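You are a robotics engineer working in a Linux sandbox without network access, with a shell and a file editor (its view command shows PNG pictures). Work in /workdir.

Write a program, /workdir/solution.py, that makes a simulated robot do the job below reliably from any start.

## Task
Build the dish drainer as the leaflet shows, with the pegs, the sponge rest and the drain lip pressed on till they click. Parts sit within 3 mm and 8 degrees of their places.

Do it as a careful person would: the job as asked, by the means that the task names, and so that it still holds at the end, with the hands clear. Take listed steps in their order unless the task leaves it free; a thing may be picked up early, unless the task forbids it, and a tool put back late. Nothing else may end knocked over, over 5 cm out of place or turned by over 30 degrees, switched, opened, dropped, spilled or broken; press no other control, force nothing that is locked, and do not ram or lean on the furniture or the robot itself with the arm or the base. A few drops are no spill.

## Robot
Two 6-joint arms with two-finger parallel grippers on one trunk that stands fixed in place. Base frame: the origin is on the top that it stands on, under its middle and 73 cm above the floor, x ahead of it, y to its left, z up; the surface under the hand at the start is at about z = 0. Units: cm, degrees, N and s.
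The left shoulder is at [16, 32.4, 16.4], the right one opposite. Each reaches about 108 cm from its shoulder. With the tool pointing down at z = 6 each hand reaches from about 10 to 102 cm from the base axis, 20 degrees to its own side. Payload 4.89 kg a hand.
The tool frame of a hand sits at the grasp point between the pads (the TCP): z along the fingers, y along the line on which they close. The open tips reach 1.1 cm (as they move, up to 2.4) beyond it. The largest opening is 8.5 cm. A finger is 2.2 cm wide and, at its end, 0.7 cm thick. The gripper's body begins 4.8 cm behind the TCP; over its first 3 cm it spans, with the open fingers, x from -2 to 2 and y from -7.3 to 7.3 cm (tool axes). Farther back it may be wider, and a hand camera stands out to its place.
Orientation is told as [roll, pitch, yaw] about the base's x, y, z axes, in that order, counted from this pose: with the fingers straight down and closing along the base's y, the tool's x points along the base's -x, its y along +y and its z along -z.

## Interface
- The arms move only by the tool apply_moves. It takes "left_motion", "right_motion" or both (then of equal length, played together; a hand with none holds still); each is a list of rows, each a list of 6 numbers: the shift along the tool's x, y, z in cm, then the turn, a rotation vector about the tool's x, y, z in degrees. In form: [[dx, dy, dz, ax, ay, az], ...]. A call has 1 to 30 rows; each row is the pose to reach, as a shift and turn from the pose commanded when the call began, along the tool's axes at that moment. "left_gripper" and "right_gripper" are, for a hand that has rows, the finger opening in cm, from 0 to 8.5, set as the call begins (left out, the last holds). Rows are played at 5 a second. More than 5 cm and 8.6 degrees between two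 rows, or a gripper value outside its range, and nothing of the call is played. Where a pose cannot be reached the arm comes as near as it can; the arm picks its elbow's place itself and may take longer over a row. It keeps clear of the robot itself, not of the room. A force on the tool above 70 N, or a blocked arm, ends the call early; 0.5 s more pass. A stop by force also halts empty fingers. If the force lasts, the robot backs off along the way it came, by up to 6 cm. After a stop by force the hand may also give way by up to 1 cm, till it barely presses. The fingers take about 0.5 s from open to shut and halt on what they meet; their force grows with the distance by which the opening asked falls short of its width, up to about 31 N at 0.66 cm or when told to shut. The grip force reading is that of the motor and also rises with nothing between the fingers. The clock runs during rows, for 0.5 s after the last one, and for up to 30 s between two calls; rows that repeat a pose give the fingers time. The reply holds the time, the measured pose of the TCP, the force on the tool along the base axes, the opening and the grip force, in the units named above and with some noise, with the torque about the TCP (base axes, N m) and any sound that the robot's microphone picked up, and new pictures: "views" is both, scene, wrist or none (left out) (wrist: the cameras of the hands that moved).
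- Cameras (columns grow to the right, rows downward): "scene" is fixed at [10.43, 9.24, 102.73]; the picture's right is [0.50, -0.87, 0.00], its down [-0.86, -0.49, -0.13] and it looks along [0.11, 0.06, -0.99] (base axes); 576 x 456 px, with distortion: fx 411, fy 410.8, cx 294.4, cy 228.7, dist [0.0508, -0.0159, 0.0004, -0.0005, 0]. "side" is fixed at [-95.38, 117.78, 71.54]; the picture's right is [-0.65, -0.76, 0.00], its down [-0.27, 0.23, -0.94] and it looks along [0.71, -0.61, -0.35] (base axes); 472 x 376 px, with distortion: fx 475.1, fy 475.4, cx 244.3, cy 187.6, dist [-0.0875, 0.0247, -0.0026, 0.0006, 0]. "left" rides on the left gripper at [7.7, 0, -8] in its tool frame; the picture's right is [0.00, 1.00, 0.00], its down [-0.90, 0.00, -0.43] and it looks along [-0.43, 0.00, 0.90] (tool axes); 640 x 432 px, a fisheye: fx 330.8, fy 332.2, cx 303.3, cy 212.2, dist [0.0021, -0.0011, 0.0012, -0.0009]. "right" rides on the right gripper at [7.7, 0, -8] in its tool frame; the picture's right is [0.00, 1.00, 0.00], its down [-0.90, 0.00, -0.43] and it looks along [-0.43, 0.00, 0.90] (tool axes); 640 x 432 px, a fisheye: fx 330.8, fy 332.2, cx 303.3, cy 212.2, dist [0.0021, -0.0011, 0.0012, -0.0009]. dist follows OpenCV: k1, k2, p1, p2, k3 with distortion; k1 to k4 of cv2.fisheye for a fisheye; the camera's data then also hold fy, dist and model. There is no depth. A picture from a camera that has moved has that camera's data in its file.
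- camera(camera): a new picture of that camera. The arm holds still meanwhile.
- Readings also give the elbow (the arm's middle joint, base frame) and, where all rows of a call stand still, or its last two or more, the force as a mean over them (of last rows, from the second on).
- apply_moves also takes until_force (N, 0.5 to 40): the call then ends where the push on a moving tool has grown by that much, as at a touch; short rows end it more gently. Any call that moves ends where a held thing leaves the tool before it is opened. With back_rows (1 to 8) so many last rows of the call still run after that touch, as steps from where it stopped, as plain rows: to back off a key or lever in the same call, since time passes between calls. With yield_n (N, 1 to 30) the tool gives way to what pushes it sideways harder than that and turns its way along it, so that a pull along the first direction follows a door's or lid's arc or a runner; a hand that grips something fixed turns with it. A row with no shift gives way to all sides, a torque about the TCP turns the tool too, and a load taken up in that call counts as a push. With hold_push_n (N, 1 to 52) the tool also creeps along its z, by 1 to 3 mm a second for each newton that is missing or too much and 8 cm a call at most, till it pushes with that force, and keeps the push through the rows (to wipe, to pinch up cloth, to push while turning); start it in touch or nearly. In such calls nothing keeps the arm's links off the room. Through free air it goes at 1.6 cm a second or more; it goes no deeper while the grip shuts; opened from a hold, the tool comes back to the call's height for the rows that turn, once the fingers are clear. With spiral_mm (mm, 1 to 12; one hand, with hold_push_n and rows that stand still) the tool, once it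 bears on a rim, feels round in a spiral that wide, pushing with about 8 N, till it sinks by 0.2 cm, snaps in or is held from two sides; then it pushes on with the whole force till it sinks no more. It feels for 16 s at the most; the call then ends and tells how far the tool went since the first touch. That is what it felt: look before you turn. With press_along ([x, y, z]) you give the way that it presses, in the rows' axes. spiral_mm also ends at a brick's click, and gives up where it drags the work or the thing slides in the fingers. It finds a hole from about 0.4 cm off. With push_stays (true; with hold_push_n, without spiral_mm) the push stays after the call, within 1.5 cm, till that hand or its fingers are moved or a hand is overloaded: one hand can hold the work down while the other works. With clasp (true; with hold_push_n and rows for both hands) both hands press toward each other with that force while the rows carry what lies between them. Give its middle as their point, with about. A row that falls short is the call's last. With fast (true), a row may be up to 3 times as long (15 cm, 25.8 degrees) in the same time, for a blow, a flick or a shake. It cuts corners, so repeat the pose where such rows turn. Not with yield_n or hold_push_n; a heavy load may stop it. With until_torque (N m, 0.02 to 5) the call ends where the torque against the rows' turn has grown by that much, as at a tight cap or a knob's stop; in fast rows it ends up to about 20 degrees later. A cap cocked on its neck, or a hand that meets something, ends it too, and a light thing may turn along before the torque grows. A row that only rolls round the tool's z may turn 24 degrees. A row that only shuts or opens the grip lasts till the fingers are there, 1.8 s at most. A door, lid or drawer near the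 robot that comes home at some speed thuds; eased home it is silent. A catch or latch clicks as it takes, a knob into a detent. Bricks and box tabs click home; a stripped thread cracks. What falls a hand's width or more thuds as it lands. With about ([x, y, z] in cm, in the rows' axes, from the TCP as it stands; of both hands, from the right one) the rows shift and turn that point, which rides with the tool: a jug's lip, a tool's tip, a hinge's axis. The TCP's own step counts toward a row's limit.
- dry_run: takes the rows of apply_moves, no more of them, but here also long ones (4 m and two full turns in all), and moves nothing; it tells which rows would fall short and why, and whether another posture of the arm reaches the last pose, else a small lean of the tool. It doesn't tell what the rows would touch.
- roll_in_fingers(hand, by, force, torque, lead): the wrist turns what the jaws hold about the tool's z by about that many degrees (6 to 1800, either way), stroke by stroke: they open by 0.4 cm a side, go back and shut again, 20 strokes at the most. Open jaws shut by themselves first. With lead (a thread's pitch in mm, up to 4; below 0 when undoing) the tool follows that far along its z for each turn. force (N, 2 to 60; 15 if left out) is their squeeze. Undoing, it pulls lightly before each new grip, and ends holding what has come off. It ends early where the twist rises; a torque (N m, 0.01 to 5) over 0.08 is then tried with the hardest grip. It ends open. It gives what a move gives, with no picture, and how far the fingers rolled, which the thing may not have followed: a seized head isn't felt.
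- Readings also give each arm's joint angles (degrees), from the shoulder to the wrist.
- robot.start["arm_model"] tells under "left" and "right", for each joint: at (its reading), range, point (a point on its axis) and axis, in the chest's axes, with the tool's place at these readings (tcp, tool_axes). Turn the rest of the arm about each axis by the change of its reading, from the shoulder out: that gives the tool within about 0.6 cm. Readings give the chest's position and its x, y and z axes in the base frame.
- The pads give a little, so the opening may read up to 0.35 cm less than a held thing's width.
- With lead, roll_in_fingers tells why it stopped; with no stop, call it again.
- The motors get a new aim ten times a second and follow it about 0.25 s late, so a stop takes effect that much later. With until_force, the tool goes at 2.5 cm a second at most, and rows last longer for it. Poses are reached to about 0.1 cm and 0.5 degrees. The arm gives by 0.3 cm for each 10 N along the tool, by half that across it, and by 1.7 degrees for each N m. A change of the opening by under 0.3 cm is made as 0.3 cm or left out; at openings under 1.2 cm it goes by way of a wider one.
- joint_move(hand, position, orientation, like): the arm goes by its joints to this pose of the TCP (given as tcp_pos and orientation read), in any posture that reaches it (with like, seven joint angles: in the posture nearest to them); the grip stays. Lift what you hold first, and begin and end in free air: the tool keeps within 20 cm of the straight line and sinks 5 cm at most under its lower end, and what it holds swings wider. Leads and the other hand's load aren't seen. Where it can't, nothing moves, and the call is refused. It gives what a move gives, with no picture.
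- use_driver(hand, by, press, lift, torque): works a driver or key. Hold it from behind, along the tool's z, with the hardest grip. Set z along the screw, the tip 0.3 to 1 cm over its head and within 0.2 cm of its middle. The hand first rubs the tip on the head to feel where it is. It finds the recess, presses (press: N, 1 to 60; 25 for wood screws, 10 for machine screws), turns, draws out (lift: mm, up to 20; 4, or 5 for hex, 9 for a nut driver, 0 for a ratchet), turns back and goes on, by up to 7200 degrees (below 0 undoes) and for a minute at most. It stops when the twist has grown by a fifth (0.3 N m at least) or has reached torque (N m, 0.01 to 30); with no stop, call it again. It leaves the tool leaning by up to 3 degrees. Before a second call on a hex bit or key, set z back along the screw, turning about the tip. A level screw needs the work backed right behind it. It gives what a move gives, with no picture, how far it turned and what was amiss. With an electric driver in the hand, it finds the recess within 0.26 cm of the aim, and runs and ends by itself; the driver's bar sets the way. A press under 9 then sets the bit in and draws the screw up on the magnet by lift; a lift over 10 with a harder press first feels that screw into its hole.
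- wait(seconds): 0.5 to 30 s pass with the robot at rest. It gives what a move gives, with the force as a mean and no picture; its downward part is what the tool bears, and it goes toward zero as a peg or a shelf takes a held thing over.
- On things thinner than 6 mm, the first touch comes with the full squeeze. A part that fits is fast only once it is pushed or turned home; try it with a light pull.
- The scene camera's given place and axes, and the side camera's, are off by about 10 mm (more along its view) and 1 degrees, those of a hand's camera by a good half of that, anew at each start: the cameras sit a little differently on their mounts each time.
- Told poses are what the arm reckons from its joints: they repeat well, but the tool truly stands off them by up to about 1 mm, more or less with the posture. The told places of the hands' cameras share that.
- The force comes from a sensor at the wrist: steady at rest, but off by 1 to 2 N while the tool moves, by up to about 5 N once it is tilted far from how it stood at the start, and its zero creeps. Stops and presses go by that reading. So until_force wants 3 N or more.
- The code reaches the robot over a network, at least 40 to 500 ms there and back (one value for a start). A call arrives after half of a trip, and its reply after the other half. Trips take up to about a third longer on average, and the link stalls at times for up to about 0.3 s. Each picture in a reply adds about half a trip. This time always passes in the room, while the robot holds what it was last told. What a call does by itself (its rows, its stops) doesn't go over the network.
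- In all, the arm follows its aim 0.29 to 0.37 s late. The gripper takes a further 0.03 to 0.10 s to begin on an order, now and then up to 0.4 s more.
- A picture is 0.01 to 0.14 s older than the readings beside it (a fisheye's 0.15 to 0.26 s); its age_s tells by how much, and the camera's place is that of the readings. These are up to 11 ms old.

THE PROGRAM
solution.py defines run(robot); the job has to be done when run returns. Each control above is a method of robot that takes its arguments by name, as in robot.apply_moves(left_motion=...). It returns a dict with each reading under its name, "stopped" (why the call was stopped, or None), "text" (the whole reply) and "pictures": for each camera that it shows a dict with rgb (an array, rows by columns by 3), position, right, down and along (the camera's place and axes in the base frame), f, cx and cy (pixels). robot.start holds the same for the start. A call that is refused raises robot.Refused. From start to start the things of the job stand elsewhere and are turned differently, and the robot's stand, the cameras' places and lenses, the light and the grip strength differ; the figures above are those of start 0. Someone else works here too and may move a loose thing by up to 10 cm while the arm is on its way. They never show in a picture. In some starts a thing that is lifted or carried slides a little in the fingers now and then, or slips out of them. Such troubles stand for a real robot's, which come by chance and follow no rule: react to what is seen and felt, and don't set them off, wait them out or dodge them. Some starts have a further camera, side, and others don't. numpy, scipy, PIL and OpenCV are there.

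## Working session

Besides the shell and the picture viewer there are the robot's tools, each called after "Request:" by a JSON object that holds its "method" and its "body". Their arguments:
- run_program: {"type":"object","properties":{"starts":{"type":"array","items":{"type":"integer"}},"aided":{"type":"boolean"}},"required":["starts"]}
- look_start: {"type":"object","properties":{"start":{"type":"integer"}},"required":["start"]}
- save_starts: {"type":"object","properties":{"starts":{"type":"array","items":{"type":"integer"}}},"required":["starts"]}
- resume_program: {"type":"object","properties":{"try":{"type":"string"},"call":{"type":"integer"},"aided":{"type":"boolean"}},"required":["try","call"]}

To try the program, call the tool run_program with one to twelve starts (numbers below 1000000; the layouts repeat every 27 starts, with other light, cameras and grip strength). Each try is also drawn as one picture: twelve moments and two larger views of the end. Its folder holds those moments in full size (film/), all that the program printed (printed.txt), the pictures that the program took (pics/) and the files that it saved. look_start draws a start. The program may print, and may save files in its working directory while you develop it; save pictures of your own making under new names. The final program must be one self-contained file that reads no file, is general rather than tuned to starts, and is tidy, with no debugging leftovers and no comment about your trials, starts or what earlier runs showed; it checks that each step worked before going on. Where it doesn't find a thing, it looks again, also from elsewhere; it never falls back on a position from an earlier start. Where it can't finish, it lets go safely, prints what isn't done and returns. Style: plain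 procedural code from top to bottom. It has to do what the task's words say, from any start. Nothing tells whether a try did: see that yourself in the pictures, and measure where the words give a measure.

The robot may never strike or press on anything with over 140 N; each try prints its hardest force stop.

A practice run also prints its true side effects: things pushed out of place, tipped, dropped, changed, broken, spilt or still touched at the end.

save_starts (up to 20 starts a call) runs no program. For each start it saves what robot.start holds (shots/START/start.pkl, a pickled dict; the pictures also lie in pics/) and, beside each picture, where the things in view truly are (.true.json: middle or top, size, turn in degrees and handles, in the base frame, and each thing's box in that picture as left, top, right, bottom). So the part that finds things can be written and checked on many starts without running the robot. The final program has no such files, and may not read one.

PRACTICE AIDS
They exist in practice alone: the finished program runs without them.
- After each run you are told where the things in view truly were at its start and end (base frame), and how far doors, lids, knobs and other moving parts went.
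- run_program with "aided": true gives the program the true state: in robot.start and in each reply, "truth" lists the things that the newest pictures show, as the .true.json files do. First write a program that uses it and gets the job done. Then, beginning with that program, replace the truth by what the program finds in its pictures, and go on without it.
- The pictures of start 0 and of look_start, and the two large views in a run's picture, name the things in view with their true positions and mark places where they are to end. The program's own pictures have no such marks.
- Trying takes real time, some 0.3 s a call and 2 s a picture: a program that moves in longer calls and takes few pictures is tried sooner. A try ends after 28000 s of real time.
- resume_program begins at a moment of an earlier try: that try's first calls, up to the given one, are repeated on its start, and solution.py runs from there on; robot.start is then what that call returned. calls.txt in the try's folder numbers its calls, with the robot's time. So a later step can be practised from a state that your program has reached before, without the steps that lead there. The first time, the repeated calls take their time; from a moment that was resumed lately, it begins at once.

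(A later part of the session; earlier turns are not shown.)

```bash
cd /workdir && cat src/c_fit.py src/d_arm.py
```

```text
# ---------------------------------------------------------------- fitting shapes to pictures

ON_TABLE = (1, 1, 0, 0, 0, 10)


def best_of(found):
    """Of (merit, pose) pairs the one with the most merit."""
    return max(found, key=lambda item: item[0], default=(0, None))


def support(views, model, pose):
    """The share of the model's visible edge points that lie on an edge of the picture, and their number."""
    hits = []
    for view in views:
        matches = match_edges(view, model, pose, 2.5)
        hits.append((np.abs(misfit(view, matches, pose)) < 0.9) * np.minimum(1, 2 * matches[3]))
    hits = np.concatenate(hits)
    return hits.sum() / (len(hits) + 10), len(hits)


def refine(views, model, start, slack=ON_TABLE, reaches=(4, 2.5, 2), pivot=None):
    """Fit the pose; slack is how far it may be off, in cm and degrees in the pivot's frame (else upright, at the model)."""
    pivot = frame(start[:3, 3]) if pivot is None else pivot
    within = inverse(pivot) @ start

    def posed(x):
        return pivot @ frame(x[:3] * slack[:3], x[3:] * slack[3:]) @ within

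    def residuals(x):
        pose = posed(x)
        errors = np.concatenate([misfit(v, m, pose) * m[3] for v, m in zip(views, matches)]) * 4 / reach
        return np.r_[np.sign(errors) * np.sqrt(np.log1p(errors ** 2) * 20 / (len(errors) + 10)), x]

    x = np.zeros(6)
    for reach in reaches:
        matches = [match_edges(view, model, posed(x), reach) for view in views]
        x = least_squares(residuals, x, max_nfev=20).x
    return posed(x)


def edge_field(view, blur):
    """Direction and clearness of the edges at each pixel, as the cosine and sine of twice their angle."""
    if blur not in view["cache"]:
        image = view["image"]
        light = cv2.GaussianBlur(image.mean(2), (0, 0), 2)[..., None] + 25
        gx, gy = (cv2.Sobel(image, -1, *axis, scale=0.125) / light for axis in ((1, 0), (0, 1)))
        xx, yy, xy = (gx * gx).sum(2), (gy * gy).sum(2), (gx * gy).sum(2)
        field = np.dstack([xx - yy, 2 * xy]) / (xx + yy + 0.045 ** 2)[..., None]
        view["cache"][blur] = cv2.GaussianBlur(field, (0, 0), blur)
    return view["cache"][blur]


def search(view, model, guess, radius, turns, step, keep=4):
    """Slide and turn the model about the guess; the best places, fitted, as (support, pose)."""
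    span = np.arange(-radius, radius + step / 2, step)
    shifts = np.stack(np.meshgrid(span, span), -1).reshape(-1, 2).astype(np.float32)
    blur = np.clip(round(0.5 * step * view["focal"][0] / np.linalg.norm(view["camera"][:3, 3] - guess[:3, 3])), 1, 4)
    field, found = edge_field(view, blur), []
    for turn in turns:
        pose = frame(guess[:3, 3], Z * turn) @ frame(-guess[:3, 3]) @ guess
        points, pixels, normals, _ = outline(view, model, pose)
        if len(points) < 20:
            continue
        every = slice(None, None, 1 + len(points) // 220)
        points, pixels, (nx, ny) = moved(pose, points[every]), pixels[every], normals[every].T
        rates = np.array([project(view, points + axis) - project(view, points - axis) for axis in (X, Y)], np.float32) / 2
        values = sample(field, pixels.astype(np.float32) + np.tensordot(shifts, rates, 1))
        scores = values.reshape(len(shifts), -1) @ np.c_[nx * nx - ny * ny, 2 * nx * ny].ravel() / (len(points) + 30)
        found.append((scores.max(), frame((*shifts[scores.argmax()], 0)) @ pose))
    chosen, apart = [], np.repeat([2.5 * step, 20 * step], 3)
    for _, pose in sorted(found, key=lambda item: -item[0]):
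        if len(chosen) < keep and all(np.abs(as_row(inverse(other) @ pose) / apart).max() > 1 for other in chosen):
            chosen.append(pose)
    fitted = [refine([view], model, pose, reaches=(2 + 1.5 * blur, 3, 2)) for pose in chosen]
    return sorted(((support([view], model, pose)[0], pose) for pose in fitted), key=lambda item: -item[0])


def calibrate(views, mount, base):
    """Fit a hand camera's mount and the base's pose together to several views of the base."""
    def residuals(x):
        for view in views:
            view["camera"] = view["tool"] @ mount @ frame(x[:3], x[3:6])
        pose = base @ level(x[6], x[7], 0, x[8])
        return np.concatenate([misfit(v, m, pose) * m[3] for v, m in zip(views, matches)] + [0.3 * x[:6]])

    x = np.zeros(9)
    poses = [view["base"] for view in views]
    for reach in (3, 3, 2, 2):
        matches = [match_edges(view, SHAPES["base"], pose, reach) for view, pose in zip(views, poses)]
        x = least_squares(residuals, x, loss="soft_l1" if reach > 2 else "cauchy", f_scale=0.5).x
        residuals(x)
        poses = [base @ level(x[6], x[7], 0, x[8])] * len(views)
    return mount @ frame(x[:3], x[3:6]), poses[0]


# ---------------------------------------------------------------- colours

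def tints(view):
    """Red and blue against green at each pixel, on a log scale, counted from the table top's."""
    if "tints" not in view["cache"]:
        logs = np.log(cv2.GaussianBlur(view["image"], (0, 0), 0.8) + 6)
        tint = logs[..., [0, 2]] - logs[..., [1]]
        wood = (tint[..., 0] > 0.03) & (tint[..., 1] < -0.15) & (logs[..., 1] > 3.5)
        view["cache"]["tints"] = tint - (np.median(tint[wood], axis=0) if wood.sum() > 500 else (0.2, -0.33))
    return view["cache"]["tints"]


def coloured(view, colour):
    red, blue = np.moveaxis(tints(view), -1, 0)
    lit = view["image"].max(2) > 40
    return lit & {"orange": (red > 0.17) & (blue < 0.1),
                  "teal": (red < -0.33) & (red + blue < 0.02) & (red + 0.6 * blue < -0.2),
                  "pale": (red > -0.36) & (red < 0) & (blue - red > 0.22)}[colour]


def agreement(view, colour, patches):
    """How much more of that colour lies inside the outlines of these point sets than just around them."""
    inside = np.zeros(view["image"].shape[:2], np.uint8)
    for points in patches:
        pixels = project(view, points)
        if in_picture(view, pixels).mean() > 0.2:
            cv2.fillConvexPoly(inside, cv2.convexHull(pixels.round().astype(np.int32)), 1)
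    width = 2 * int(2 + np.sqrt(inside.sum() / len(patches)) / 8) + 1
    around = (cv2.dilate(inside, np.ones((width, width))) > inside)
    mask, lit = coloured(view, colour), view["image"].max(2) > 40
    return mask[inside > 0].sum() / (lit[inside > 0].sum() + 20) - mask[around].sum() / (lit[around].sum() + 1)


def seeds(view, colour, height, size):
    """Places at this height where a patch of about this size has that colour, clearest first."""
    step = min(size / 4, 1.0)
    grid = np.stack(np.meshgrid(np.arange(-8, 72, step), np.arange(-90, 90, step), [height], indexing="ij"), -1)[:, :, 0]
    mask = sample(coloured(view, colour).astype(np.float32), project(view, grid)) * unhidden(view, grid)
    share = cv2.GaussianBlur(mask, (0, 0), size / step / 3) - cv2.GaussianBlur(mask, (0, 0), size / step * 0.8)
    found = []
    while share.max() > 0.1 and len(found) < 30:
        found.append(grid[np.unravel_index(share.argmax(), share.shape)])
        share[np.linalg.norm(grid - found[-1], axis=-1) < size] = 0
    return found


# ---------------------------------------------------------------- the arms and the room

FEET = {"left": np.array([6, 42, 0.0]), "right": np.array([6, -42, 0.0])}
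UPPER_ARM, FOREARM = 42.5, 39.2
MAST = [box(-4, 0, 8.5, 4.5, 0, 14), box(-8, 0, 7, 3, 0, 120)]


def gripper_balls(gap):
    """Balls (x, y, z, radius) in the tool's frame that cover the gripper; the bulky ones include some room to spare."""
    tip, half = fingertip(gap), gap / 2
    balls = [(0, 0, -11, 4.8), (0, 0, -15, 4.8), (5, 0, -10.5, 3), (7.9, 1, -9.3, 3), (7.9, -1, -9.3, 3)]
    for side in (1, -1):
        balls += [(x, side * (half + 0.38), tip - z, 0.38) for x in (-0.75, 0, 0.75) for z in (0.38, 1.1, 1.8)]
        balls += [(x, side * (half + 0.75), tip - z, 0.8) for x in (-0.5, 0.5) for z in (2.5, 3.5)]
        balls += [(0, side * (half + 1.4), tip - 5.4, 2.1), (0, side * (half / 2 + 3), -6.8, 2.6)]
    return np.array(balls)


def arm_model(hand, tools):
    """For each tool pose: balls that cover the arm, how far it is from its limits (cm), and the last joint's angle."""
    side = 1 if hand == "right" else -1
    shoulder = FEET[hand] + 16.4 * Z
    axis = tools[:, :3, 2]
    wrist = tools[:, :3, 3] - 24.2 * axis
    out = np.linalg.norm((wrist - shoulder)[:, :2], axis=1)
    heading = np.arctan2(*(wrist - shoulder).T[1::-1]) - side * np.arcsin(np.minimum(1, 13.4 / out))
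    ahead = np.c_[np.cos(heading), np.sin(heading), 0 * heading]
    leftward = np.cross(Z, ahead)
    inward = side * leftward
    link = unit(np.cross(axis, leftward))
    knuckle = wrist - 10 * link - 13.4 * inward
    span = np.linalg.norm(knuckle - shoulder, axis=1)
    swing = np.arccos(np.clip((span ** 2 + UPPER_ARM ** 2 - FOREARM ** 2) / (2 * span * UPPER_ARM), -1, 1))
    lean = np.arctan2(((knuckle - shoulder) * ahead).sum(1), (knuckle - shoulder)[:, 2]) - swing
    elbow = shoulder + UPPER_ARM * (np.sin(lean)[:, None] * ahead + np.cos(lean)[:, None] * Z)
    roll = np.degrees(np.arctan2((tools[:, :3, 1] * link).sum(1), (tools[:, :3, 1] * np.cross(link, axis)).sum(1)))
    limbs = [(shoulder - 12 * Z + 0 * elbow, shoulder + 0 * elbow, 6, 3), (shoulder + 5 * inward, shoulder + 15.5 * inward, 6, 3),
             (shoulder + 13.8 * inward, elbow + 13.8 * inward, 5, 8), (elbow + 15 * inward, elbow + 2 * inward, 6, 3),
             (elbow, knuckle, 4.5, 9), (knuckle - inward, knuckle + 13.4 * inward, 4.5, 4),
             (wrist - 12 * link, wrist, 4.5, 4), (wrist - 2 * axis, wrist + 6 * axis, 4.5, 3)]
    centres = np.stack([a + t * (b - a) for a, b, _, count in limbs for t in np.linspace(0, 1, count)], 1)
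    radii = np.concatenate([[radius] * count for _, _, radius, count in limbs])
    slack = np.min([span - 16.3, (80.3 - span) / 2, out - 15, (171 - np.abs(roll)) / 5], axis=0)
    return centres, radii, slack, roll


def carried_along(tools, balls):
    return np.einsum("nij,mj->nmi", tools[:, :3, :3], balls[:, :3]) + tools[:, None, :3, 3]


def ball_gaps(centres, radii, others, other_radii):
    distances = np.linalg.norm(centres[:, :, None] - others[:, None], axis=-1)
    return (distances - radii[:, None] - other_radii).min((1, 2))


def box_gaps(centres, radii, obstacles):
    least = np.full(len(centres), np.inf)
    for pose, solids in obstacles:
        local = moved(inverse(pose), centres)
        for low, high in solids:
            beyond = np.maximum(low - local, local - high)
            distances = np.linalg.norm(np.maximum(beyond, 0), axis=-1) + np.minimum(beyond.max(-1), 0)
            least = np.minimum(least, (distances - radii).min(1))
    return least


def clearance(hand, tools, gap, obstacles, other_tool, load=None):
    """For each tool pose, how much room the arm, its gripper and its load have (cm; below zero: none)."""
    tools = np.array(tools)
    centres, radii, slack, _ = arm_model(hand, tools)
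    balls = gripper_balls(gap)
    fingers = carried_along(tools, balls)
    other_centres, other_radii, _, _ = arm_model(other_hand(hand), other_tool[None])
    other_balls = gripper_balls(8.5)
    other_centres = np.concatenate([other_centres, carried_along(other_tool[None], other_balls)], 1)
    whole, whole_radii = np.concatenate([centres, fingers], 1), np.r_[radii, balls[:, 3]]
    room = [slack, box_gaps(whole[:, 3:], whole_radii[3:], obstacles), (fingers[..., 2] - balls[:, 3]).min(1),
            ball_gaps(whole[:, -len(balls) - 3:], whole_radii[-len(balls) - 3:], centres[:, :14], radii[:14]) - 1.5,
            ball_gaps(whole, whole_radii, other_centres, np.r_[other_radii, other_balls[:, 3]]) - 2.5]
    if load is not None:
        points = carried_along(tools, load)
        room += [box_gaps(points, load[:, 3], obstacles), ball_gaps(points, load[:, 3], centres[:, :14], radii[:14])]
    return np.min(room, axis=0)


def other_hand(hand):
    return HANDS[hand == "left"]


def straight(start, end, step=4.4):
    """Poses from start (left out) to end, each within one row of the last."""
    turn = Rotation.from_matrix(end[:3, :3] @ start[:3, :3].T).as_rotvec(degrees=True)
    shift = end[:3, 3] - start[:3, 3]
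    count = int(np.ceil(max(np.linalg.norm(shift) / step, np.linalg.norm(turn) / 7.8, 1)))
    return [turned(frame(shift * t) @ start, turn * t) for t in np.arange(1, count + 1) / count]


def turned(pose, turn):
    """The pose turned where it stands, about the base's axes."""
    return frame(pose[:3, 3], turn) @ frame(-pose[:3, 3]) @ pose


def raised(pose, height):
    return frame(Z * height) @ pose


def crossing(hand, start, end, bow):
    """A way between two poses that keeps the last joint in its range; bow 0 is straight, 1 an arc round the arm's foot."""
    a, b = start[:3, 3] - FEET[hand], end[:3, 3] - FEET[hand]
    bearings = [np.arctan2(p[1], p[0]) for p in (a, b)]
    rolls = arm_model(hand, np.array([start, end]))[3]
    wanted = np.degrees(bearings[1] - bearings[0]) - (rolls[1] - rolls[0])
    across = [np.degrees(np.arctan2(pose[1, 1], pose[0, 1])) for pose in (start, end)]
    spin = wanted + wrapped(across[1] - across[0] - wanted)
    rest = Rotation.from_matrix(turned(end, -Z * spin)[:3, :3] @ start[:3, :3].T).as_rotvec(degrees=True)
    t = np.linspace(0, 1, 60)
    bearing, out = np.interp(t, (0, 1), bearings), np.interp(t, (0, 1), [np.hypot(*p[:2]) for p in (a, b)])
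    points = a + np.outer(t, b - a)
    points[:, :2] += bow * (np.c_[out * np.cos(bearing), out * np.sin(bearing)] - points[:, :2])
    pace = np.linalg.norm(np.diff(points, axis=0), axis=1).max() * 59
    count = int(np.ceil(max(pace / 4.4, (abs(spin) + np.linalg.norm(rest)) / 7.8, 1)))
    way = []
    for share in np.arange(1, count + 1) / count:
        pose = turned(turned(start, rest * share), Z * spin * share)
        pose[:3, 3] = FEET[hand] + [np.interp(share, t, column) for column in points.T]
        way.append(pose)
    return way


def route(hand, start, end, gap, obstacles, other_tool, load=None):
    """The lowest way up, across and down that leaves good room, else the roomiest; with its least room."""
    def room(poses):
        return clearance(hand, poses, gap, obstacles, other_tool, load).min()

    enough = min(2.0, room([start, end]) - 0.05)
    low, high = sorted((start[2, 3], end[2, 3]))
    heights = [(height, height) for height in high + np.array([0, 2, 4, 7, 10, 14, 20, 28])]
    heights[1:1] = [(max(start[2, 3], height), max(end[2, 3], height)) for height in np.arange(low + 8, high, 12)]
    heights += [(height, height) for height in np.arange(low + 8, high, 8)]
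    best = (-np.inf, [])
    for leaving, arriving in heights:
        first, last = raised(start, leaving - start[2, 3]), raised(end, arriving - end[2, 3])
        for bow in (0, 1, 0.5, 1.6):
            way = straight(start, first) + [first] + crossing(hand, first, last, bow) + [last] + straight(last, end) + [end]
            smooth = np.abs(np.diff(arm_model(hand, np.array([start] + way))[3])).max() < 90
            least = room(way) if smooth else -np.inf
            if least >= enough:
                return least, way
            best = best_of([best, (least, way)])
    return best
```

```bash
cd /workdir && cat src/e_robot.py src/f_find.py
```

```text
# ---------------------------------------------------------------- moving and looking

class Trouble(Exception):
    """A step did not go as planned."""


def tool_pose(job, hand):
    pose = frame(job["last"][hand + "_tcp_pos"])
    pose[:3, :3] = Rotation.from_euler("xyz", job["last"][hand + "_orientation"], degrees=True).as_matrix()
    return pose @ DOWN


def gap_of(job, hand):
    return min(max(job["last"][hand + "_finger_gap"], 0), 8.5)


def rows_for(job, hand, poses):
    back = inverse(tool_pose(job, hand))
    return [as_row(back @ pose).tolist() for pose in poses]


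def play(job, hand, poses, gap=None, **options):
    """Move through the poses; returns why the robot stopped early, or None."""
    if gap is not None:
        options[hand + "_gripper"] = float(gap)
    for first in range(0, len(poses), 30):
        options[hand + "_motion"] = rows_for(job, hand, poses[first:first + 30])
        job["last"] = job["robot"].apply_moves(**options)
        job["heard"] += str(job["last"].get("heard", ""))
        if "left the tool" in str(job["last"]["stopped"]):
            raise Trouble(f"the part slipped out of the {hand} hand")
        if job["last"]["stopped"]:
            return job["last"]["stopped"]
    return None


def follow(job, hand, poses, gap=None, **options):
    """Move through the poses and make sure that the last one is reached."""
    stopped = play(job, hand, poses, gap, **options)
    miss = as_row(inverse(poses[-1]) @ tool_pose(job, hand))
    if stopped or np.linalg.norm(miss[:3]) > 1 or np.linalg.norm(miss[3:]) > 3:
        raise Trouble(f"the {hand} hand did not get through: {stopped or 'out of reach'}")


def set_fingers(job, hand, gap):
    play(job, hand, [tool_pose(job, hand)] * 3, gap)


def in_reach(job, hand, poses):
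    """Whether the robot's own dry run passes these poses."""
    try:
        chosen = poses[::-1][::len(poses) // 30 + 1][::-1]
        return "short" not in job["robot"].dry_run(**{hand + "_motion": rows_for(job, hand, chosen)})["text"]
    except job["robot"].Refused:
        return False


def place_of(job, name):
    thing = job["things"][name]
    return place_of(job, thing["on"]) @ thing["pose"] if thing["on"] else thing["pose"]


def kind_of(name):
    return name.split()[0]


def located(job):
    """The things whose places are known."""
    return [name for name, thing in job["things"].items()
            if thing["pose"] is not None and (not thing["on"] or job["things"][thing["on"]]["pose"] is not None)]


def obstacles(job, without=()):
    """The mast, the walls and the clutter beyond the kit, and the things; while the leaflet is not found, all the back of the table."""
    known = located(job)
    room = MAST + [box(job["back"] + 20, 0, 20, 150, 0, 120), box(20, job["side"] - 20, 80, 20, 0, 120)]
    room += [box(36, job["clutter"] + 30, 11, 30, 0, 15)] + [box(60, 0, 17, 60, 0, 28)] * ("leaflet" not in known)
    return [(np.eye(4), room)] + [(place_of(job, name), BULK[kind_of(name)]) for name in known if name not in without]


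def load_balls(name, held):
    """Small balls in the tool's frame along the edges of a held part."""
    edges = SHAPES[kind_of(name)]["edges"]
    points = moved(held, edges[::len(edges) // 50 + 1, :3])
    return np.c_[points, np.full(len(points), 0.4)]


def travel(job, hand, end, gap=None, load=None):
    """Take the hand to a pose along a way that is clear of the things, the room and the robot."""
    width = max(gap or 0, gap_of(job, hand))
    room, way = route(hand, tool_pose(job, hand), end, width, obstacles(job), tool_pose(job, other_hand(hand)), load)
    start_room = clearance(hand, [tool_pose(job, hand)], width, obstacles(job), tool_pose(job, other_hand(hand)), load)[0]
    if room < min(0, start_room - 0.1):
        raise Trouble(f"no clear way for the {hand} hand")
    follow(job, hand, way, gap)


def try_travel(job, hand, ends, gap=None):
    """Go to the first of these poses that can be reached; tells whether there was one."""
    room = clearance(hand, ends, gap or gap_of(job, hand), obstacles(job), tool_pose(job, other_hand(hand)))
    for end in [end for end, free in zip(ends, room) if free > 1][:4]:
        try:
            travel(job, hand, end, gap)
            return True
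        except Trouble:
            continue
    return False


def parking_poses(hand):
    side = 1 if hand == "right" else -1
    return [level(*FEET[hand], -side * turn) @ level(20, side * 13.4, 56) @ DOWN for turn in (20, 0, -25, -55, 45)]


def park(job, hand):
    here = tool_pose(job, hand)
    if np.linalg.norm(here[:3, 3] - parking_poses(hand)[0][:3, 3]) > 2:
        try_travel(job, hand, parking_poses(hand))


def look(job, hand):
    play(job, hand, [tool_pose(job, hand)], views="wrist")
    view = make_view(job["last"]["pictures"][hand], tool_pose(job, hand), job["mounts"][hand])
    view["hand"], view["hidden"] = hand, [(view["tool"], gripper_solids(gap_of(job, hand)))]
    return view


def aimed(job, hand, point, distance, roll, pitch):
    """The tool pose from which the camera looks at the point; roll counts from the direction out from the arm's foot."""
    offset = point - FEET[hand]
    pose = frame(turn=Z * (np.degrees(np.arctan2(offset[1], offset[0])) + roll)) @ frame(turn=Y * pitch) @ DOWN
    return frame(point - moved(pose @ job["mounts"][hand], Z * distance)) @ pose


# ---------------------------------------------------------------- finding things

# Colour, its height and size; then how far to slide from there, in what steps, how far to turn, in what steps.
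SIGNS = {"base": ("pale", 2, 16, 8, 0.5, 360, 3),
         "pack": ("teal", 11.4, 1.8, 6, 0.4, 360, 5), "stand": ("pale", 7, 4, 2.5, 0.3, 180, 8),
         "holder": ("teal", 5.5, 6, 3, 0.3, 90, 6), "lip": ("orange", 0.8, 5, 1.5, 0.25, 360, 8),
         "rest": ("pale", 2.2, 5.5, 2, 0.25, 180, 6)}
FIXTURES = [box(*FEET[hand][:2], 6.5, 6.5, 0, 22) for hand in HANDS] + [box(-2, 0, 6, 4.5, 0, 12)]


def riders(job, name):
    return [other for other, thing in job["things"].items() if thing["on"] == name]


def ensemble(job, name):
    """The shape of a thing with what stands on it, and its coloured patches."""
    members = [(kind_of(name), np.zeros(3))] + [(kind_of(n), job["things"][n]["pose"][:3, 3]) for n in riders(job, name)]
    model = joined([(SHAPES[kind], offset) for kind, offset in members])
    carrier, above = {"pack": ("peg", 10.1), "stand": ("divider", 2)}.get(name, (kind_of(name), -1))
    points = SHAPES[carrier]["edges"][:, :3]
    patches = [points[points[:, 2] > above] + offset for kind, offset in members if kind == carrier]
    return (dict(model, edges=SHAPES["base"]["edges"]) if name == "base" else model), patches


def veiled(job, view, name):
    """The view, knowing that the robot and the other things hide some of it."""
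    others = [other for other in located(job) if name not in (other, job["things"][other]["on"])]
    return dict(view, hidden=view["hidden"] + [(np.eye(4), FIXTURES)]
                + [(place_of(job, other), SHAPES[kind_of(other)]["solids"] or BULK[other] * (other == "leaflet")) for other in others])


def find(job, name, views):
    """The best match for a thing anywhere in the views, as (merit, pose)."""
    colour, height, size, radius, step, symmetry, turn = SIGNS[name]
    model, patches = ensemble(job, name)
    found = []
    for view in views:
        for seed in seeds(view, colour, height, size)[:3 if size > 10 else 8]:
            for fit, pose in search(view, model, level(*seed[:2], 0), radius, np.arange(0, symmetry, turn), step, keep=2):
                found.append((fit * agreement(view, colour, [moved(pose, patch) for patch in patches]), pose))
    return best_of(found)


def find_leaflet(views):
    """The leaflet stands at the back and faces the robot."""
    found = [match for view in views for y in (-36, -12, 12, 36)
             for match in search(view, SHAPES["leaflet"], level(58, y, 0, -90), 12, np.arange(-30, 31, 2), 0.5, keep=2)]
    return best_of(found)


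def survey_poses(hand, again):
    """High tool poses from which the hand's camera sees the table; other ones for a second look."""
    side = -1 if hand == "right" else 1
    spots = ([(37, 15, 50, 0, 28), (36, 5, 48, 0, -25), (37, 42, 50, 0, 28)],
             [(42, 30, 44, 60, 15), (40, 0, 44, -60, 10), (30, 25, 44, 0, -15), (50, 40, 44, -50, 20), (28, 10, 44, 0, 28)])
    return [level(x, side * y, z, side * yaw) @ frame(turn=Y * pitch) @ DOWN for x, y, z, yaw, pitch in spots[again]]


def survey(job, names, views=()):
    """Look over the table till these things are found, beginning with the given views; returns the newest views."""
    merits = {}
    for again, hand in [(None, None)] + [(again, hand) for again in (0, 1) for hand in HANDS[::-1]]:
        if hand:
            park(job, other_hand(hand))
            views = [look(job, hand) for pose in survey_poses(hand, again) if try_travel(job, hand, [pose], 8.5)]
        for name in [name for name in names if merits.get(name, 0) < 0.5]:
            seen = [veiled(job, dict(view, camera=view["tool"] @ job["mounts"][view["hand"]]), name) for view in views]
            merit, pose = find_leaflet(seen) if name == "leaflet" else find(job, name, seen)
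            if merit > merits.get(name, 0.3):
                merits[name], job["things"][name]["pose"] = merit, pose
        if len(merits) == len(names) and (min(merits.values()) > 0.4 or hand == "left"):
            return views
    raise Trouble("cannot find the " + ", the ".join(name for name in names if name not in merits))


def calibrate_camera(job, hand):
    """Look at the base from several sides to learn how the hand's camera really sits."""
    park(job, other_hand(hand))
    base, model, views = place_of(job, "base"), SHAPES["base"], []
    middle = moved(base, (-2, 0, 2))
    for roll, pitch, distance, aside in ((-90, 10, 28, 9), (-25, 25, 35, -9), (-25, 15, 28, 11), (40, 0, 27, -9), (110, 10, 29, 0)):
        ends = [aimed(job, hand, middle, distance + more, roll + turn, pitch + lean) @ frame(Y * aside)
                for more in (0, 5, 12) for lean in (0, -15, 15) for turn in (0, 20, -20)]
        if try_travel(job, hand, ends, 8.5):
            view = veiled(job, look(job, hand), "base")
            fits = [refine([view], model, pose, np.full(6, 1.5), (5, 4, 2.5, 2)) for height in np.arange(-2, 2.1, 0.8)
                    for _, pose in search(view, model, raised(base, height), 3.5, np.arange(-3, 4), 0.25, keep=1)]
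            fit, view["base"] = best_of((support([view], model, pose)[0], pose) for pose in fits)
            views += [view] * int(fit > 0.55)
    if len(views) < 3:
        raise Trouble("the base is not where it was")
    job["mounts"][hand], job["things"]["base"]["pose"] = calibrate(views, job["mounts"][hand], base)


def locate(job, name, view, reach=1.5):
    """Fit a thing near where it was last seen; tells whether it is there."""
    view, (model, _), guess = veiled(job, view, name), ensemble(job, name), place_of(job, name)
    nearest = refine([view], model, guess, reaches=(6, 4, 2.5, 2))
    fit, pose = best_of(search(view, model, guess, reach, np.arange(-8, 9, 2), 0.15, keep=3) + [(support([view], model, nearest)[0], nearest)])
    if fit > 0.42:
        job["things"][name]["pose"] = pose
    return fit > 0.42


def look_around(job, hand, point, distance=30, rolls=(-45, 45)):
    """Views of a spot from several sides."""
    views = []
    for roll in rolls:
        ends = [aimed(job, hand, point, distance * more, roll + turn, pitch)
                for more in (1, 1.2, 1.5) for pitch in (10, -5, 25, -20) for turn in (0, 180, 25, -25)]
        if try_travel(job, hand, ends, 8.5):
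            views.append(look(job, hand))
    return views


def ribbing(view, pose):
    """How clearly ribs show in the middle of the holder's inner walls at +y and -y."""
    x, z = np.meshgrid(np.arange(-2, 2.01, 0.05), np.arange(6.4, 7.6, 0.05))
    eye, total = moved(inverse(pose), view["camera"][:3, 3]), 0
    for side in (1, -1):
        wall = moved(pose, np.dstack([x, np.full_like(x, side * 2.38), z]))
        if side * eye[1] < 1.5 and unhidden(view, wall).all():
            profile = np.log(sample(view["image"], project(view, wall)).mean((0, 2)) + 10)[None]
            ripple = np.abs(cv2.GaussianBlur(profile, (0, 0), 1) - cv2.GaussianBlur(profile, (0, 0), 4))[0]
            total += ripple[np.abs(x[0]) < 0.75].mean() - ripple[(np.abs(x[0]) > 0.9) & (np.abs(x[0]) < 1.8)].mean()
    return total
```

```bash
cd /workdir && cat src/g_job.py src/h_steps.py
```

```text
# ---------------------------------------------------------------- planning a step

# Each grip: the closing direction about the part's z, the point between the pads, the part's width there.
GRIPS = {"lip": [(0, (0, 1.5, 1.3), 5.4)],
         "rest": [(0, (0, 0, 1.9), 5.6), (90, (0, 0, 1.9), 7.4)],
         "holder": [(0, (0, 0, 7.2), 5.6), (90, (0, 0, 7.2), 5.6)],
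         "divider": [(0, (0, 0, 9.3), 0.4)],
         "hoop": [(0, (0, 0, 8.6), 0.6)],
         "peg": [(turn, (0, 0, 10.8), 1.6) for turn in (90, 60, 120)]}
# Grips that only serve to shift a part to a better spot.
SHIFTING_GRIPS = {"lip": [(90, (x, 0, 1.3), 5.7) for x in (2.3, -2.3)] + [(0, (x, -1, 1.5), 0.3) for x in (2.55, -2.55)],
                  "rest": [(0, (x, 0, 2.6), 0.25) for x in (2.67, -2.67)] + [(90, (0, y, 2.6), 0.25) for y in (3.57, -3.57)],
                  "holder": []}
# Each seat: how far the part goes in from first touch, the force that presses it home, the turns that leave it alike.
FITS = {"lip": (0.85, 28, (0,)), "rest": (0.85, 28, (0, 180)), "holder": (0.87, 10, (0, 180)),
        "divider": (8.2, 10, (0, 180)), "hoop": (1.45, 10, (0, 180)), "peg": (1.4, 28, range(0, 360, 30))}
SEATS = {"lip": [(-8.7, -9.13, 2)], "rest": [(12.3, -4.5, 2)], "holder": [(12.2, 4.8, 2)], "divider": [(12.2, 4.8, 2.3)],
         "hoop": [(u, 1.5, 0.55) for u, _ in HOOP_HOLES[::2]], "peg": [(u, v, 0.6) for u, v in PEG_HOLES]}
HOVER = 6


def grips(choices, most_lean):
    """The ways to hold a part: the tool's pose in the part's frame, its lean, and the openings."""
    result = []
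    for lean in sorted(range(-most_lean, most_lean + 1, 10), key=abs):
        low = 0.4 + 0.9 * np.cos(np.radians(lean)) + 1.1 * abs(np.sin(np.radians(lean)))
        for turn, (x, y, z), width in choices:
            for flip in (90, -90):
                pose = level(x, y, z + max(0, low - 1.3) * (z < 3), turn + flip) @ frame(turn=Y * lean) @ DOWN
                result.append({"pose": pose @ frame(Z * (0.9 - fingertip(width))), "lean": abs(lean),
                               "width": width, "open": min(width + 1.5, 8.5)})
    return result


def room_for(job, hand, tools, gap, name, parked):
    """The least room on the way down to each of these tool poses."""
    stack = [raised(tool, height) for tool in tools for height in (0, 2, 4, HOVER, HOVER + 4)]
    return clearance(hand, stack, gap, obstacles(job, [name]), parked).reshape(len(tools), -1).min(1)


def best_plan(job, name, source, targets, choices):
    """The best way to take a part from the source pose to one of the target poses, or None."""
    for parking in range(5):
        found = []
        for hand in HANDS:
            parked = parking_poses(other_hand(hand))[parking]
            if clearance(other_hand(hand), [parked], 8.5, obstacles(job), parking_poses(hand)[0])[0] < 0.5:
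                continue
            for grip in choices:
                pick, places = source @ grip["pose"], [target @ grip["pose"] for target in targets]
                room = room_for(job, hand, [pick], grip["open"], name, parked)[0]
                if room < 0.05:
                    continue
                rooms = np.minimum(room, room_for(job, hand, places, grip["open"], name, parked))
                rolls = arm_model(hand, np.array([pick] + places))[3]
                reach = np.linalg.norm(np.array([pick] + places)[:, :3, 3] - FEET[hand], axis=1)
                costs = (grip["lean"] / 10 + grip["width"] / 2 + np.maximum(np.maximum(reach[0], reach[1:]) - 60, 0) / 15
                         + (abs(rolls[0]) + np.abs(rolls[1:]) + np.abs(rolls[1:] - rolls[0])) / 350 + 0.3 / (np.abs(rooms) + 0.1))
                found += [dict(grip, hand=hand, parked=parked, target=target, cost=cost)
                          for target, cost, free in zip(targets, costs, rooms) if free >= 0.05]
        for plan in sorted(found, key=lambda plan: plan["cost"])[:6]:
            if passable(job, name, source, plan):
                return plan
    return None


def passable(job, name, source, plan):
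    """Whether there is a clear way to the part, and on from there with the part in the hand."""
    hand, grip, room = plan["hand"], plan["pose"], obstacles(job, [name])
    above = raised(source @ grip, HOVER)
    return (route(hand, parking_poses(hand)[0], above, 8.5, room, plan["parked"])[0] > 0
            and route(hand, above, raised(plan["target"] @ grip, HOVER + 4), plan["width"], room, plan["parked"])[0] > 0)


def seat_poses(job, name, seat):
    return [place_of(job, "base") @ level(*seat, turn) for turn in FITS[kind_of(name)][2]]


def shifting_plan(job, name, spot):
    """A way to set a part down on a free place from which it can be taken to its seat with an upright hand, or None."""
    source = place_of(job, name)
    places = np.array([(x, y, 0) for x in range(18, 56, 4) for y in range(-50, 50, 4)], float)
    free = box_gaps(places[:, None] + Z, np.zeros(1), obstacles(job, [name]))
    far = np.min([np.linalg.norm(places - foot, axis=1) for foot in FEET.values()], axis=0)
    usable = (free > 6) & (far > 28)
    costs = np.linalg.norm(places - source[:3, 3], axis=1) - 4 * np.minimum(free, 10)
    for place in places[usable][np.argsort(costs[usable])][:8]:
        targets = [level(*place, yaw_of(source) + turn) for turn in range(0, 360, 45)]
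        targets = [target for target in targets if best_plan(job, name, target, seat_poses(job, name, spot), grips(GRIPS[name], 10))]
        plan = targets and best_plan(job, name, source, targets, grips(GRIPS[name] + SHIFTING_GRIPS[name], 40))
        if plan:
            return plan
    return None


# ---------------------------------------------------------------- doing a step

# How far a part may have shifted in the fingers, along and about the tool's axes. Hoop and divider show only their edge.
IN_HAND = {"hoop": (0.003, 0.05, 0.003, 0.7, 0.02, 0.3), "divider": (0.003, 0.05, 0.003, 0.7, 0.02, 0.3),
           "peg": (0.05, 0.05, 0.3, 0.7, 1, 0.1)}
IN_HAND.update(dict.fromkeys(("lip", "rest", "holder"), (0.1, 0.05, 0.2, 1, 3, 0.5)))
PROBES = (0, 0, 0.3, -0.3, 0.6, -0.6, 0.9, -0.9)


def carrier_of(job, name):
    return job["things"][name]["on"] or name


def lowered(job, hand, goal, force=4):
    """Go down to the pose slowly; tells whether something was touched on the way."""
    return bool(play(job, hand, straight(tool_pose(job, hand), goal, 1.0) + [goal] * 2, until_force=force))


def rise(job, hand, height, gap=None):
    end = raised(tool_pose(job, hand), height)
    play(job, hand, straight(tool_pose(job, hand), end, 1.5) + [end], gap)


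def pressing(job, hand, force, rows=8, **options):
    """Push straight down with this force."""
    tool = tool_pose(job, hand)
    return play(job, hand, [tool] * rows, hold_push_n=force, press_along=(-tool[2, :3]).tolist(), **options)


def prepare(job, plan):
    """Get the other arm out of the way."""
    other = other_hand(plan["hand"])
    if np.linalg.norm(tool_pose(job, other)[:3, 3] - plan["parked"][:3, 3]) > 2:
        park(job, plan["hand"])
        travel(job, other, plan["parked"])


def let_go(job, hand, gap):
    set_fingers(job, hand, gap)
    rise(job, hand, HOVER)


def pick(job, name, plan):
    """Take the part and lift it clear; returns its pose in the tool's frame."""
    hand, carrier = plan["hand"], carrier_of(job, name)
    prepare(job, plan)
    travel(job, hand, raised(place_of(job, name) @ plan["pose"], HOVER), plan["open"])
    if not locate(job, carrier, look(job, hand)):
        raise Trouble(f"the {carrier} is not where it was")
    grip = place_of(job, name) @ plan["pose"]
    follow(job, hand, straight(tool_pose(job, hand), raised(grip, HOVER - 1)))
    if lowered(job, hand, grip, 6) or not locate(job, carrier, look(job, hand), 0.3):
        rise(job, hand, HOVER)
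        raise Trouble(f"the {name} is not between the fingers")
    set_fingers(job, hand, 0)
    if abs(gap_of(job, hand) - plan["width"]) > 0.25:
        let_go(job, hand, plan["open"])
        raise Trouble(f"the grip on the {name} failed")
    offset = as_row(inverse(tool_pose(job, hand)) @ place_of(job, name) @ plan["pose"]) * (1, 0, 1, 0, 1, 0)
    job["things"][name] = {"on": None, "pose": None}
    end = raised(tool_pose(job, hand), 1.5 + (BULK[carrier][0][1, 2] if carrier != name else 0))
    follow(job, hand, straight(tool_pose(job, hand), end, 1.5) + [end])
    return frame(offset[:3], offset[3:]) @ inverse(plan["pose"])


def measure_held(job, name, view, held):
    """The part's pose in the fingers as the picture shows it."""
    tool, kind = view["tool"], kind_of(name)
    return inverse(tool) @ refine([view], SHAPES[kind], tool @ held, IN_HAND[kind], (6, 4, 2.5, 2), tool)


def align(job, name, hand, held, seat, height):
    """Look at the held part and the base, and bring the part level over its seat; returns its pose in the fingers."""
    view = look(job, hand)
    held = measure_held(job, name, view, held)
    view["hidden"].append((view["tool"] @ held, SHAPES[kind_of(name)]["solids"]))
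    if not locate(job, "base", view):
        raise Trouble("the base is not where it was")
    end = raised(place_of(job, "base") @ seat, height) @ inverse(held)
    follow(job, hand, straight(view["tool"], end, 1.0) + [end] * 2)
    return held


def insert(job, name, plan, held, seat):
    """Carry the part to its seat, feel it in and press it home."""
    hand, (depth, force, _) = plan["hand"], FITS[kind_of(name)]
    travel(job, hand, raised(place_of(job, "base") @ seat, depth + 1.5) @ inverse(held), load=load_balls(name, held))

    def to_go():
        return (place_of(job, "base") @ seat)[:3, 3] - (tool_pose(job, hand) @ held)[:3, 3]

    def entered():
        return "snap" in job["heard"] or -to_go()[2] < max(depth - 2, 0.5 * depth)

    job["heard"] = ""
    for probe in PROBES:
        held = align(job, name, hand, held, seat, depth + 1)
        aim = frame(to_go() + probe * np.cross(tool_pose(job, hand)[:3, 1], Z)) @ tool_pose(job, hand)
        follow(job, hand, [raised(aim, depth + 0.9)] * 2)
        lowered(job, hand, raised(aim, -0.5))
        if not entered():
            pressing(job, hand, force, 3, spiral_mm=3)
        if entered():
            break
        rise(job, hand, depth + 1.5 + to_go()[2])
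    else:
        raise Trouble(f"the {name} does not go in")
    pressing(job, hand, force)
    job["things"][name] = {"on": "base", "pose": seat}
    let_go(job, hand, plan["open"])
    look(job, hand)


def shift(job, name, spot):
    """Set the part down on a place from which it can be taken to its seat."""
    plan = shifting_plan(job, name, spot)
    if not plan:
        raise Trouble(f"no way to take the {name}")
    hand, held = plan["hand"], pick(job, name, plan)
    travel(job, hand, raised(plan["target"], 1.5) @ inverse(held), load=load_balls(name, held))
    lowered(job, hand, raised(plan["target"], -0.5) @ inverse(held))
    job["things"][name]["pose"] = plan["target"]
    let_go(job, hand, plan["open"])


def nearer_hand(point):
    return min(HANDS, key=lambda hand: np.linalg.norm(point - FEET[hand]))


def inspect_holder(job):
    """Look into the holder to learn which of its walls bear the ribs."""
    pose = place_of(job, "holder")
    hand = nearer_hand(pose[:3, 3])
    park(job, other_hand(hand))
    out = pose[:3, 3] - FEET[hand]
    facing = (yaw_of(pose) - np.degrees(np.arctan2(out[1], out[0]))) % 90 - 90
    scores = []
    for view in look_around(job, hand, pose[:3, 3] + Z * 7, 17, (facing, facing + 90)):
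        if locate(job, "holder", view):
            scores.append([ribbing(view, place_of(job, "holder") @ level(0, 0, 0, turn)) for turn in (0, 90)])
    if not scores or np.max(scores) < 0.012:
        raise Trouble("cannot see the holder's ribs")
    job["things"]["holder"]["pose"] = place_of(job, "holder") @ level(0, 0, 0, 90 * np.sum(scores, 0).argmax())


def recover(job, name):
    hand = min(HANDS, key=lambda hand: tool_pose(job, hand)[2, 3])
    carrier = carrier_of(job, name)
    if job["things"][name]["pose"] is None:
        where = tool_pose(job, hand)[:3, 3] * (1, 1, 0)
        let_go(job, hand, 8.5)
        views = look_around(job, hand, where)
        merit, pose = find(job, name, [veiled(job, view, name) for view in views]) if name in SIGNS else (0, None)
        job["things"][name] = {"on": None, "pose": pose} if merit > 0.4 else {"on": "base", "pose": level(0, 0, -20)}
    else:
        survey(job, [carrier], look_around(job, hand, place_of(job, carrier)[:3, 3] + 3 * Z, 34, [0]))


def assemble(job, name, spot):
    kind = kind_of(name)
    if kind == "holder":
        inspect_holder(job)
    choices = grips(GRIPS[kind], 20 if kind in SHIFTING_GRIPS else 40)
    plan = best_plan(job, name, place_of(job, name), seat_poses(job, name, spot), choices)
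    if not plan and kind in SHIFTING_GRIPS:
        shift(job, name, spot)
        plan = best_plan(job, name, place_of(job, name), seat_poses(job, name, spot), choices)
    if not plan:
        raise Trouble(f"no way to take the {name}")
    seat = inverse(place_of(job, "base")) @ plan["target"]
    insert(job, name, plan, pick(job, name, plan), seat)


# ---------------------------------------------------------------- the job

LOOSE = ("base", "leaflet", "pack", "stand", "holder", "rest", "lip")


def begin(robot):
    job = {"robot": robot, "last": robot.start, "heard": "", "mounts": {},
           "side": -60, "back": 70, "clutter": 25, "things": {name: {"on": None, "pose": None} for name in LOOSE}}
    job["things"]["divider"] = {"on": "stand", "pose": level(0, 0, 0.4)}
    for number, x in enumerate(PACK_ROW, 1):
        job["things"][f"hoop {number}"] = {"on": "pack", "pose": level(x, -9, 0.4)}
        job["things"][f"peg {number}"] = {"on": "pack", "pose": level(x, 0, 0.4)}
    for hand in HANDS:
        picture, camera = robot.start["pictures"][hand], np.eye(4)
        camera[:3] = np.array([picture[key] for key in ("right", "down", "along", "position")], float).T
        job["mounts"][hand] = inverse(tool_pose(job, hand)) @ frame(camera[:3, 3], as_row(camera)[3:])
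    return job


def take_stock(job):
    """Find the base and the leaflet, learn how the cameras sit, and then find the parts."""
    views = survey(job, LOOSE[:2])
    x, y = place_of(job, "leaflet")[:2, 3]
    job.update(back=max(job["back"], x + 11), side=min(job["side"], y - 74), clutter=y + 50)
    for hand in HANDS[::-1]:
        calibrate_camera(job, hand)
    survey(job, LOOSE[2:], views)
    job["clutter"] = place_of(job, "pack")[1, 3] + 21


def build(job):
    for kind in FITS:
        spots = sorted(SEATS[kind], key=lambda spot: -min(np.linalg.norm(moved(place_of(job, "base"), spot) - foot) for foot in FEET.values()))
        for name, spot in zip([name for name in job["things"] if kind_of(name) == kind], spots):
            for attempt in range(3):
                if job["things"][name]["on"] == "base":
                    break
                try:
                    assemble(job, name, spot)
                except Trouble:
                    recover(job, name)


def run(robot):
    job = begin(robot)
    take_stock(job)
    build(job)
    for hand in HANDS:
        park(job, hand)
```

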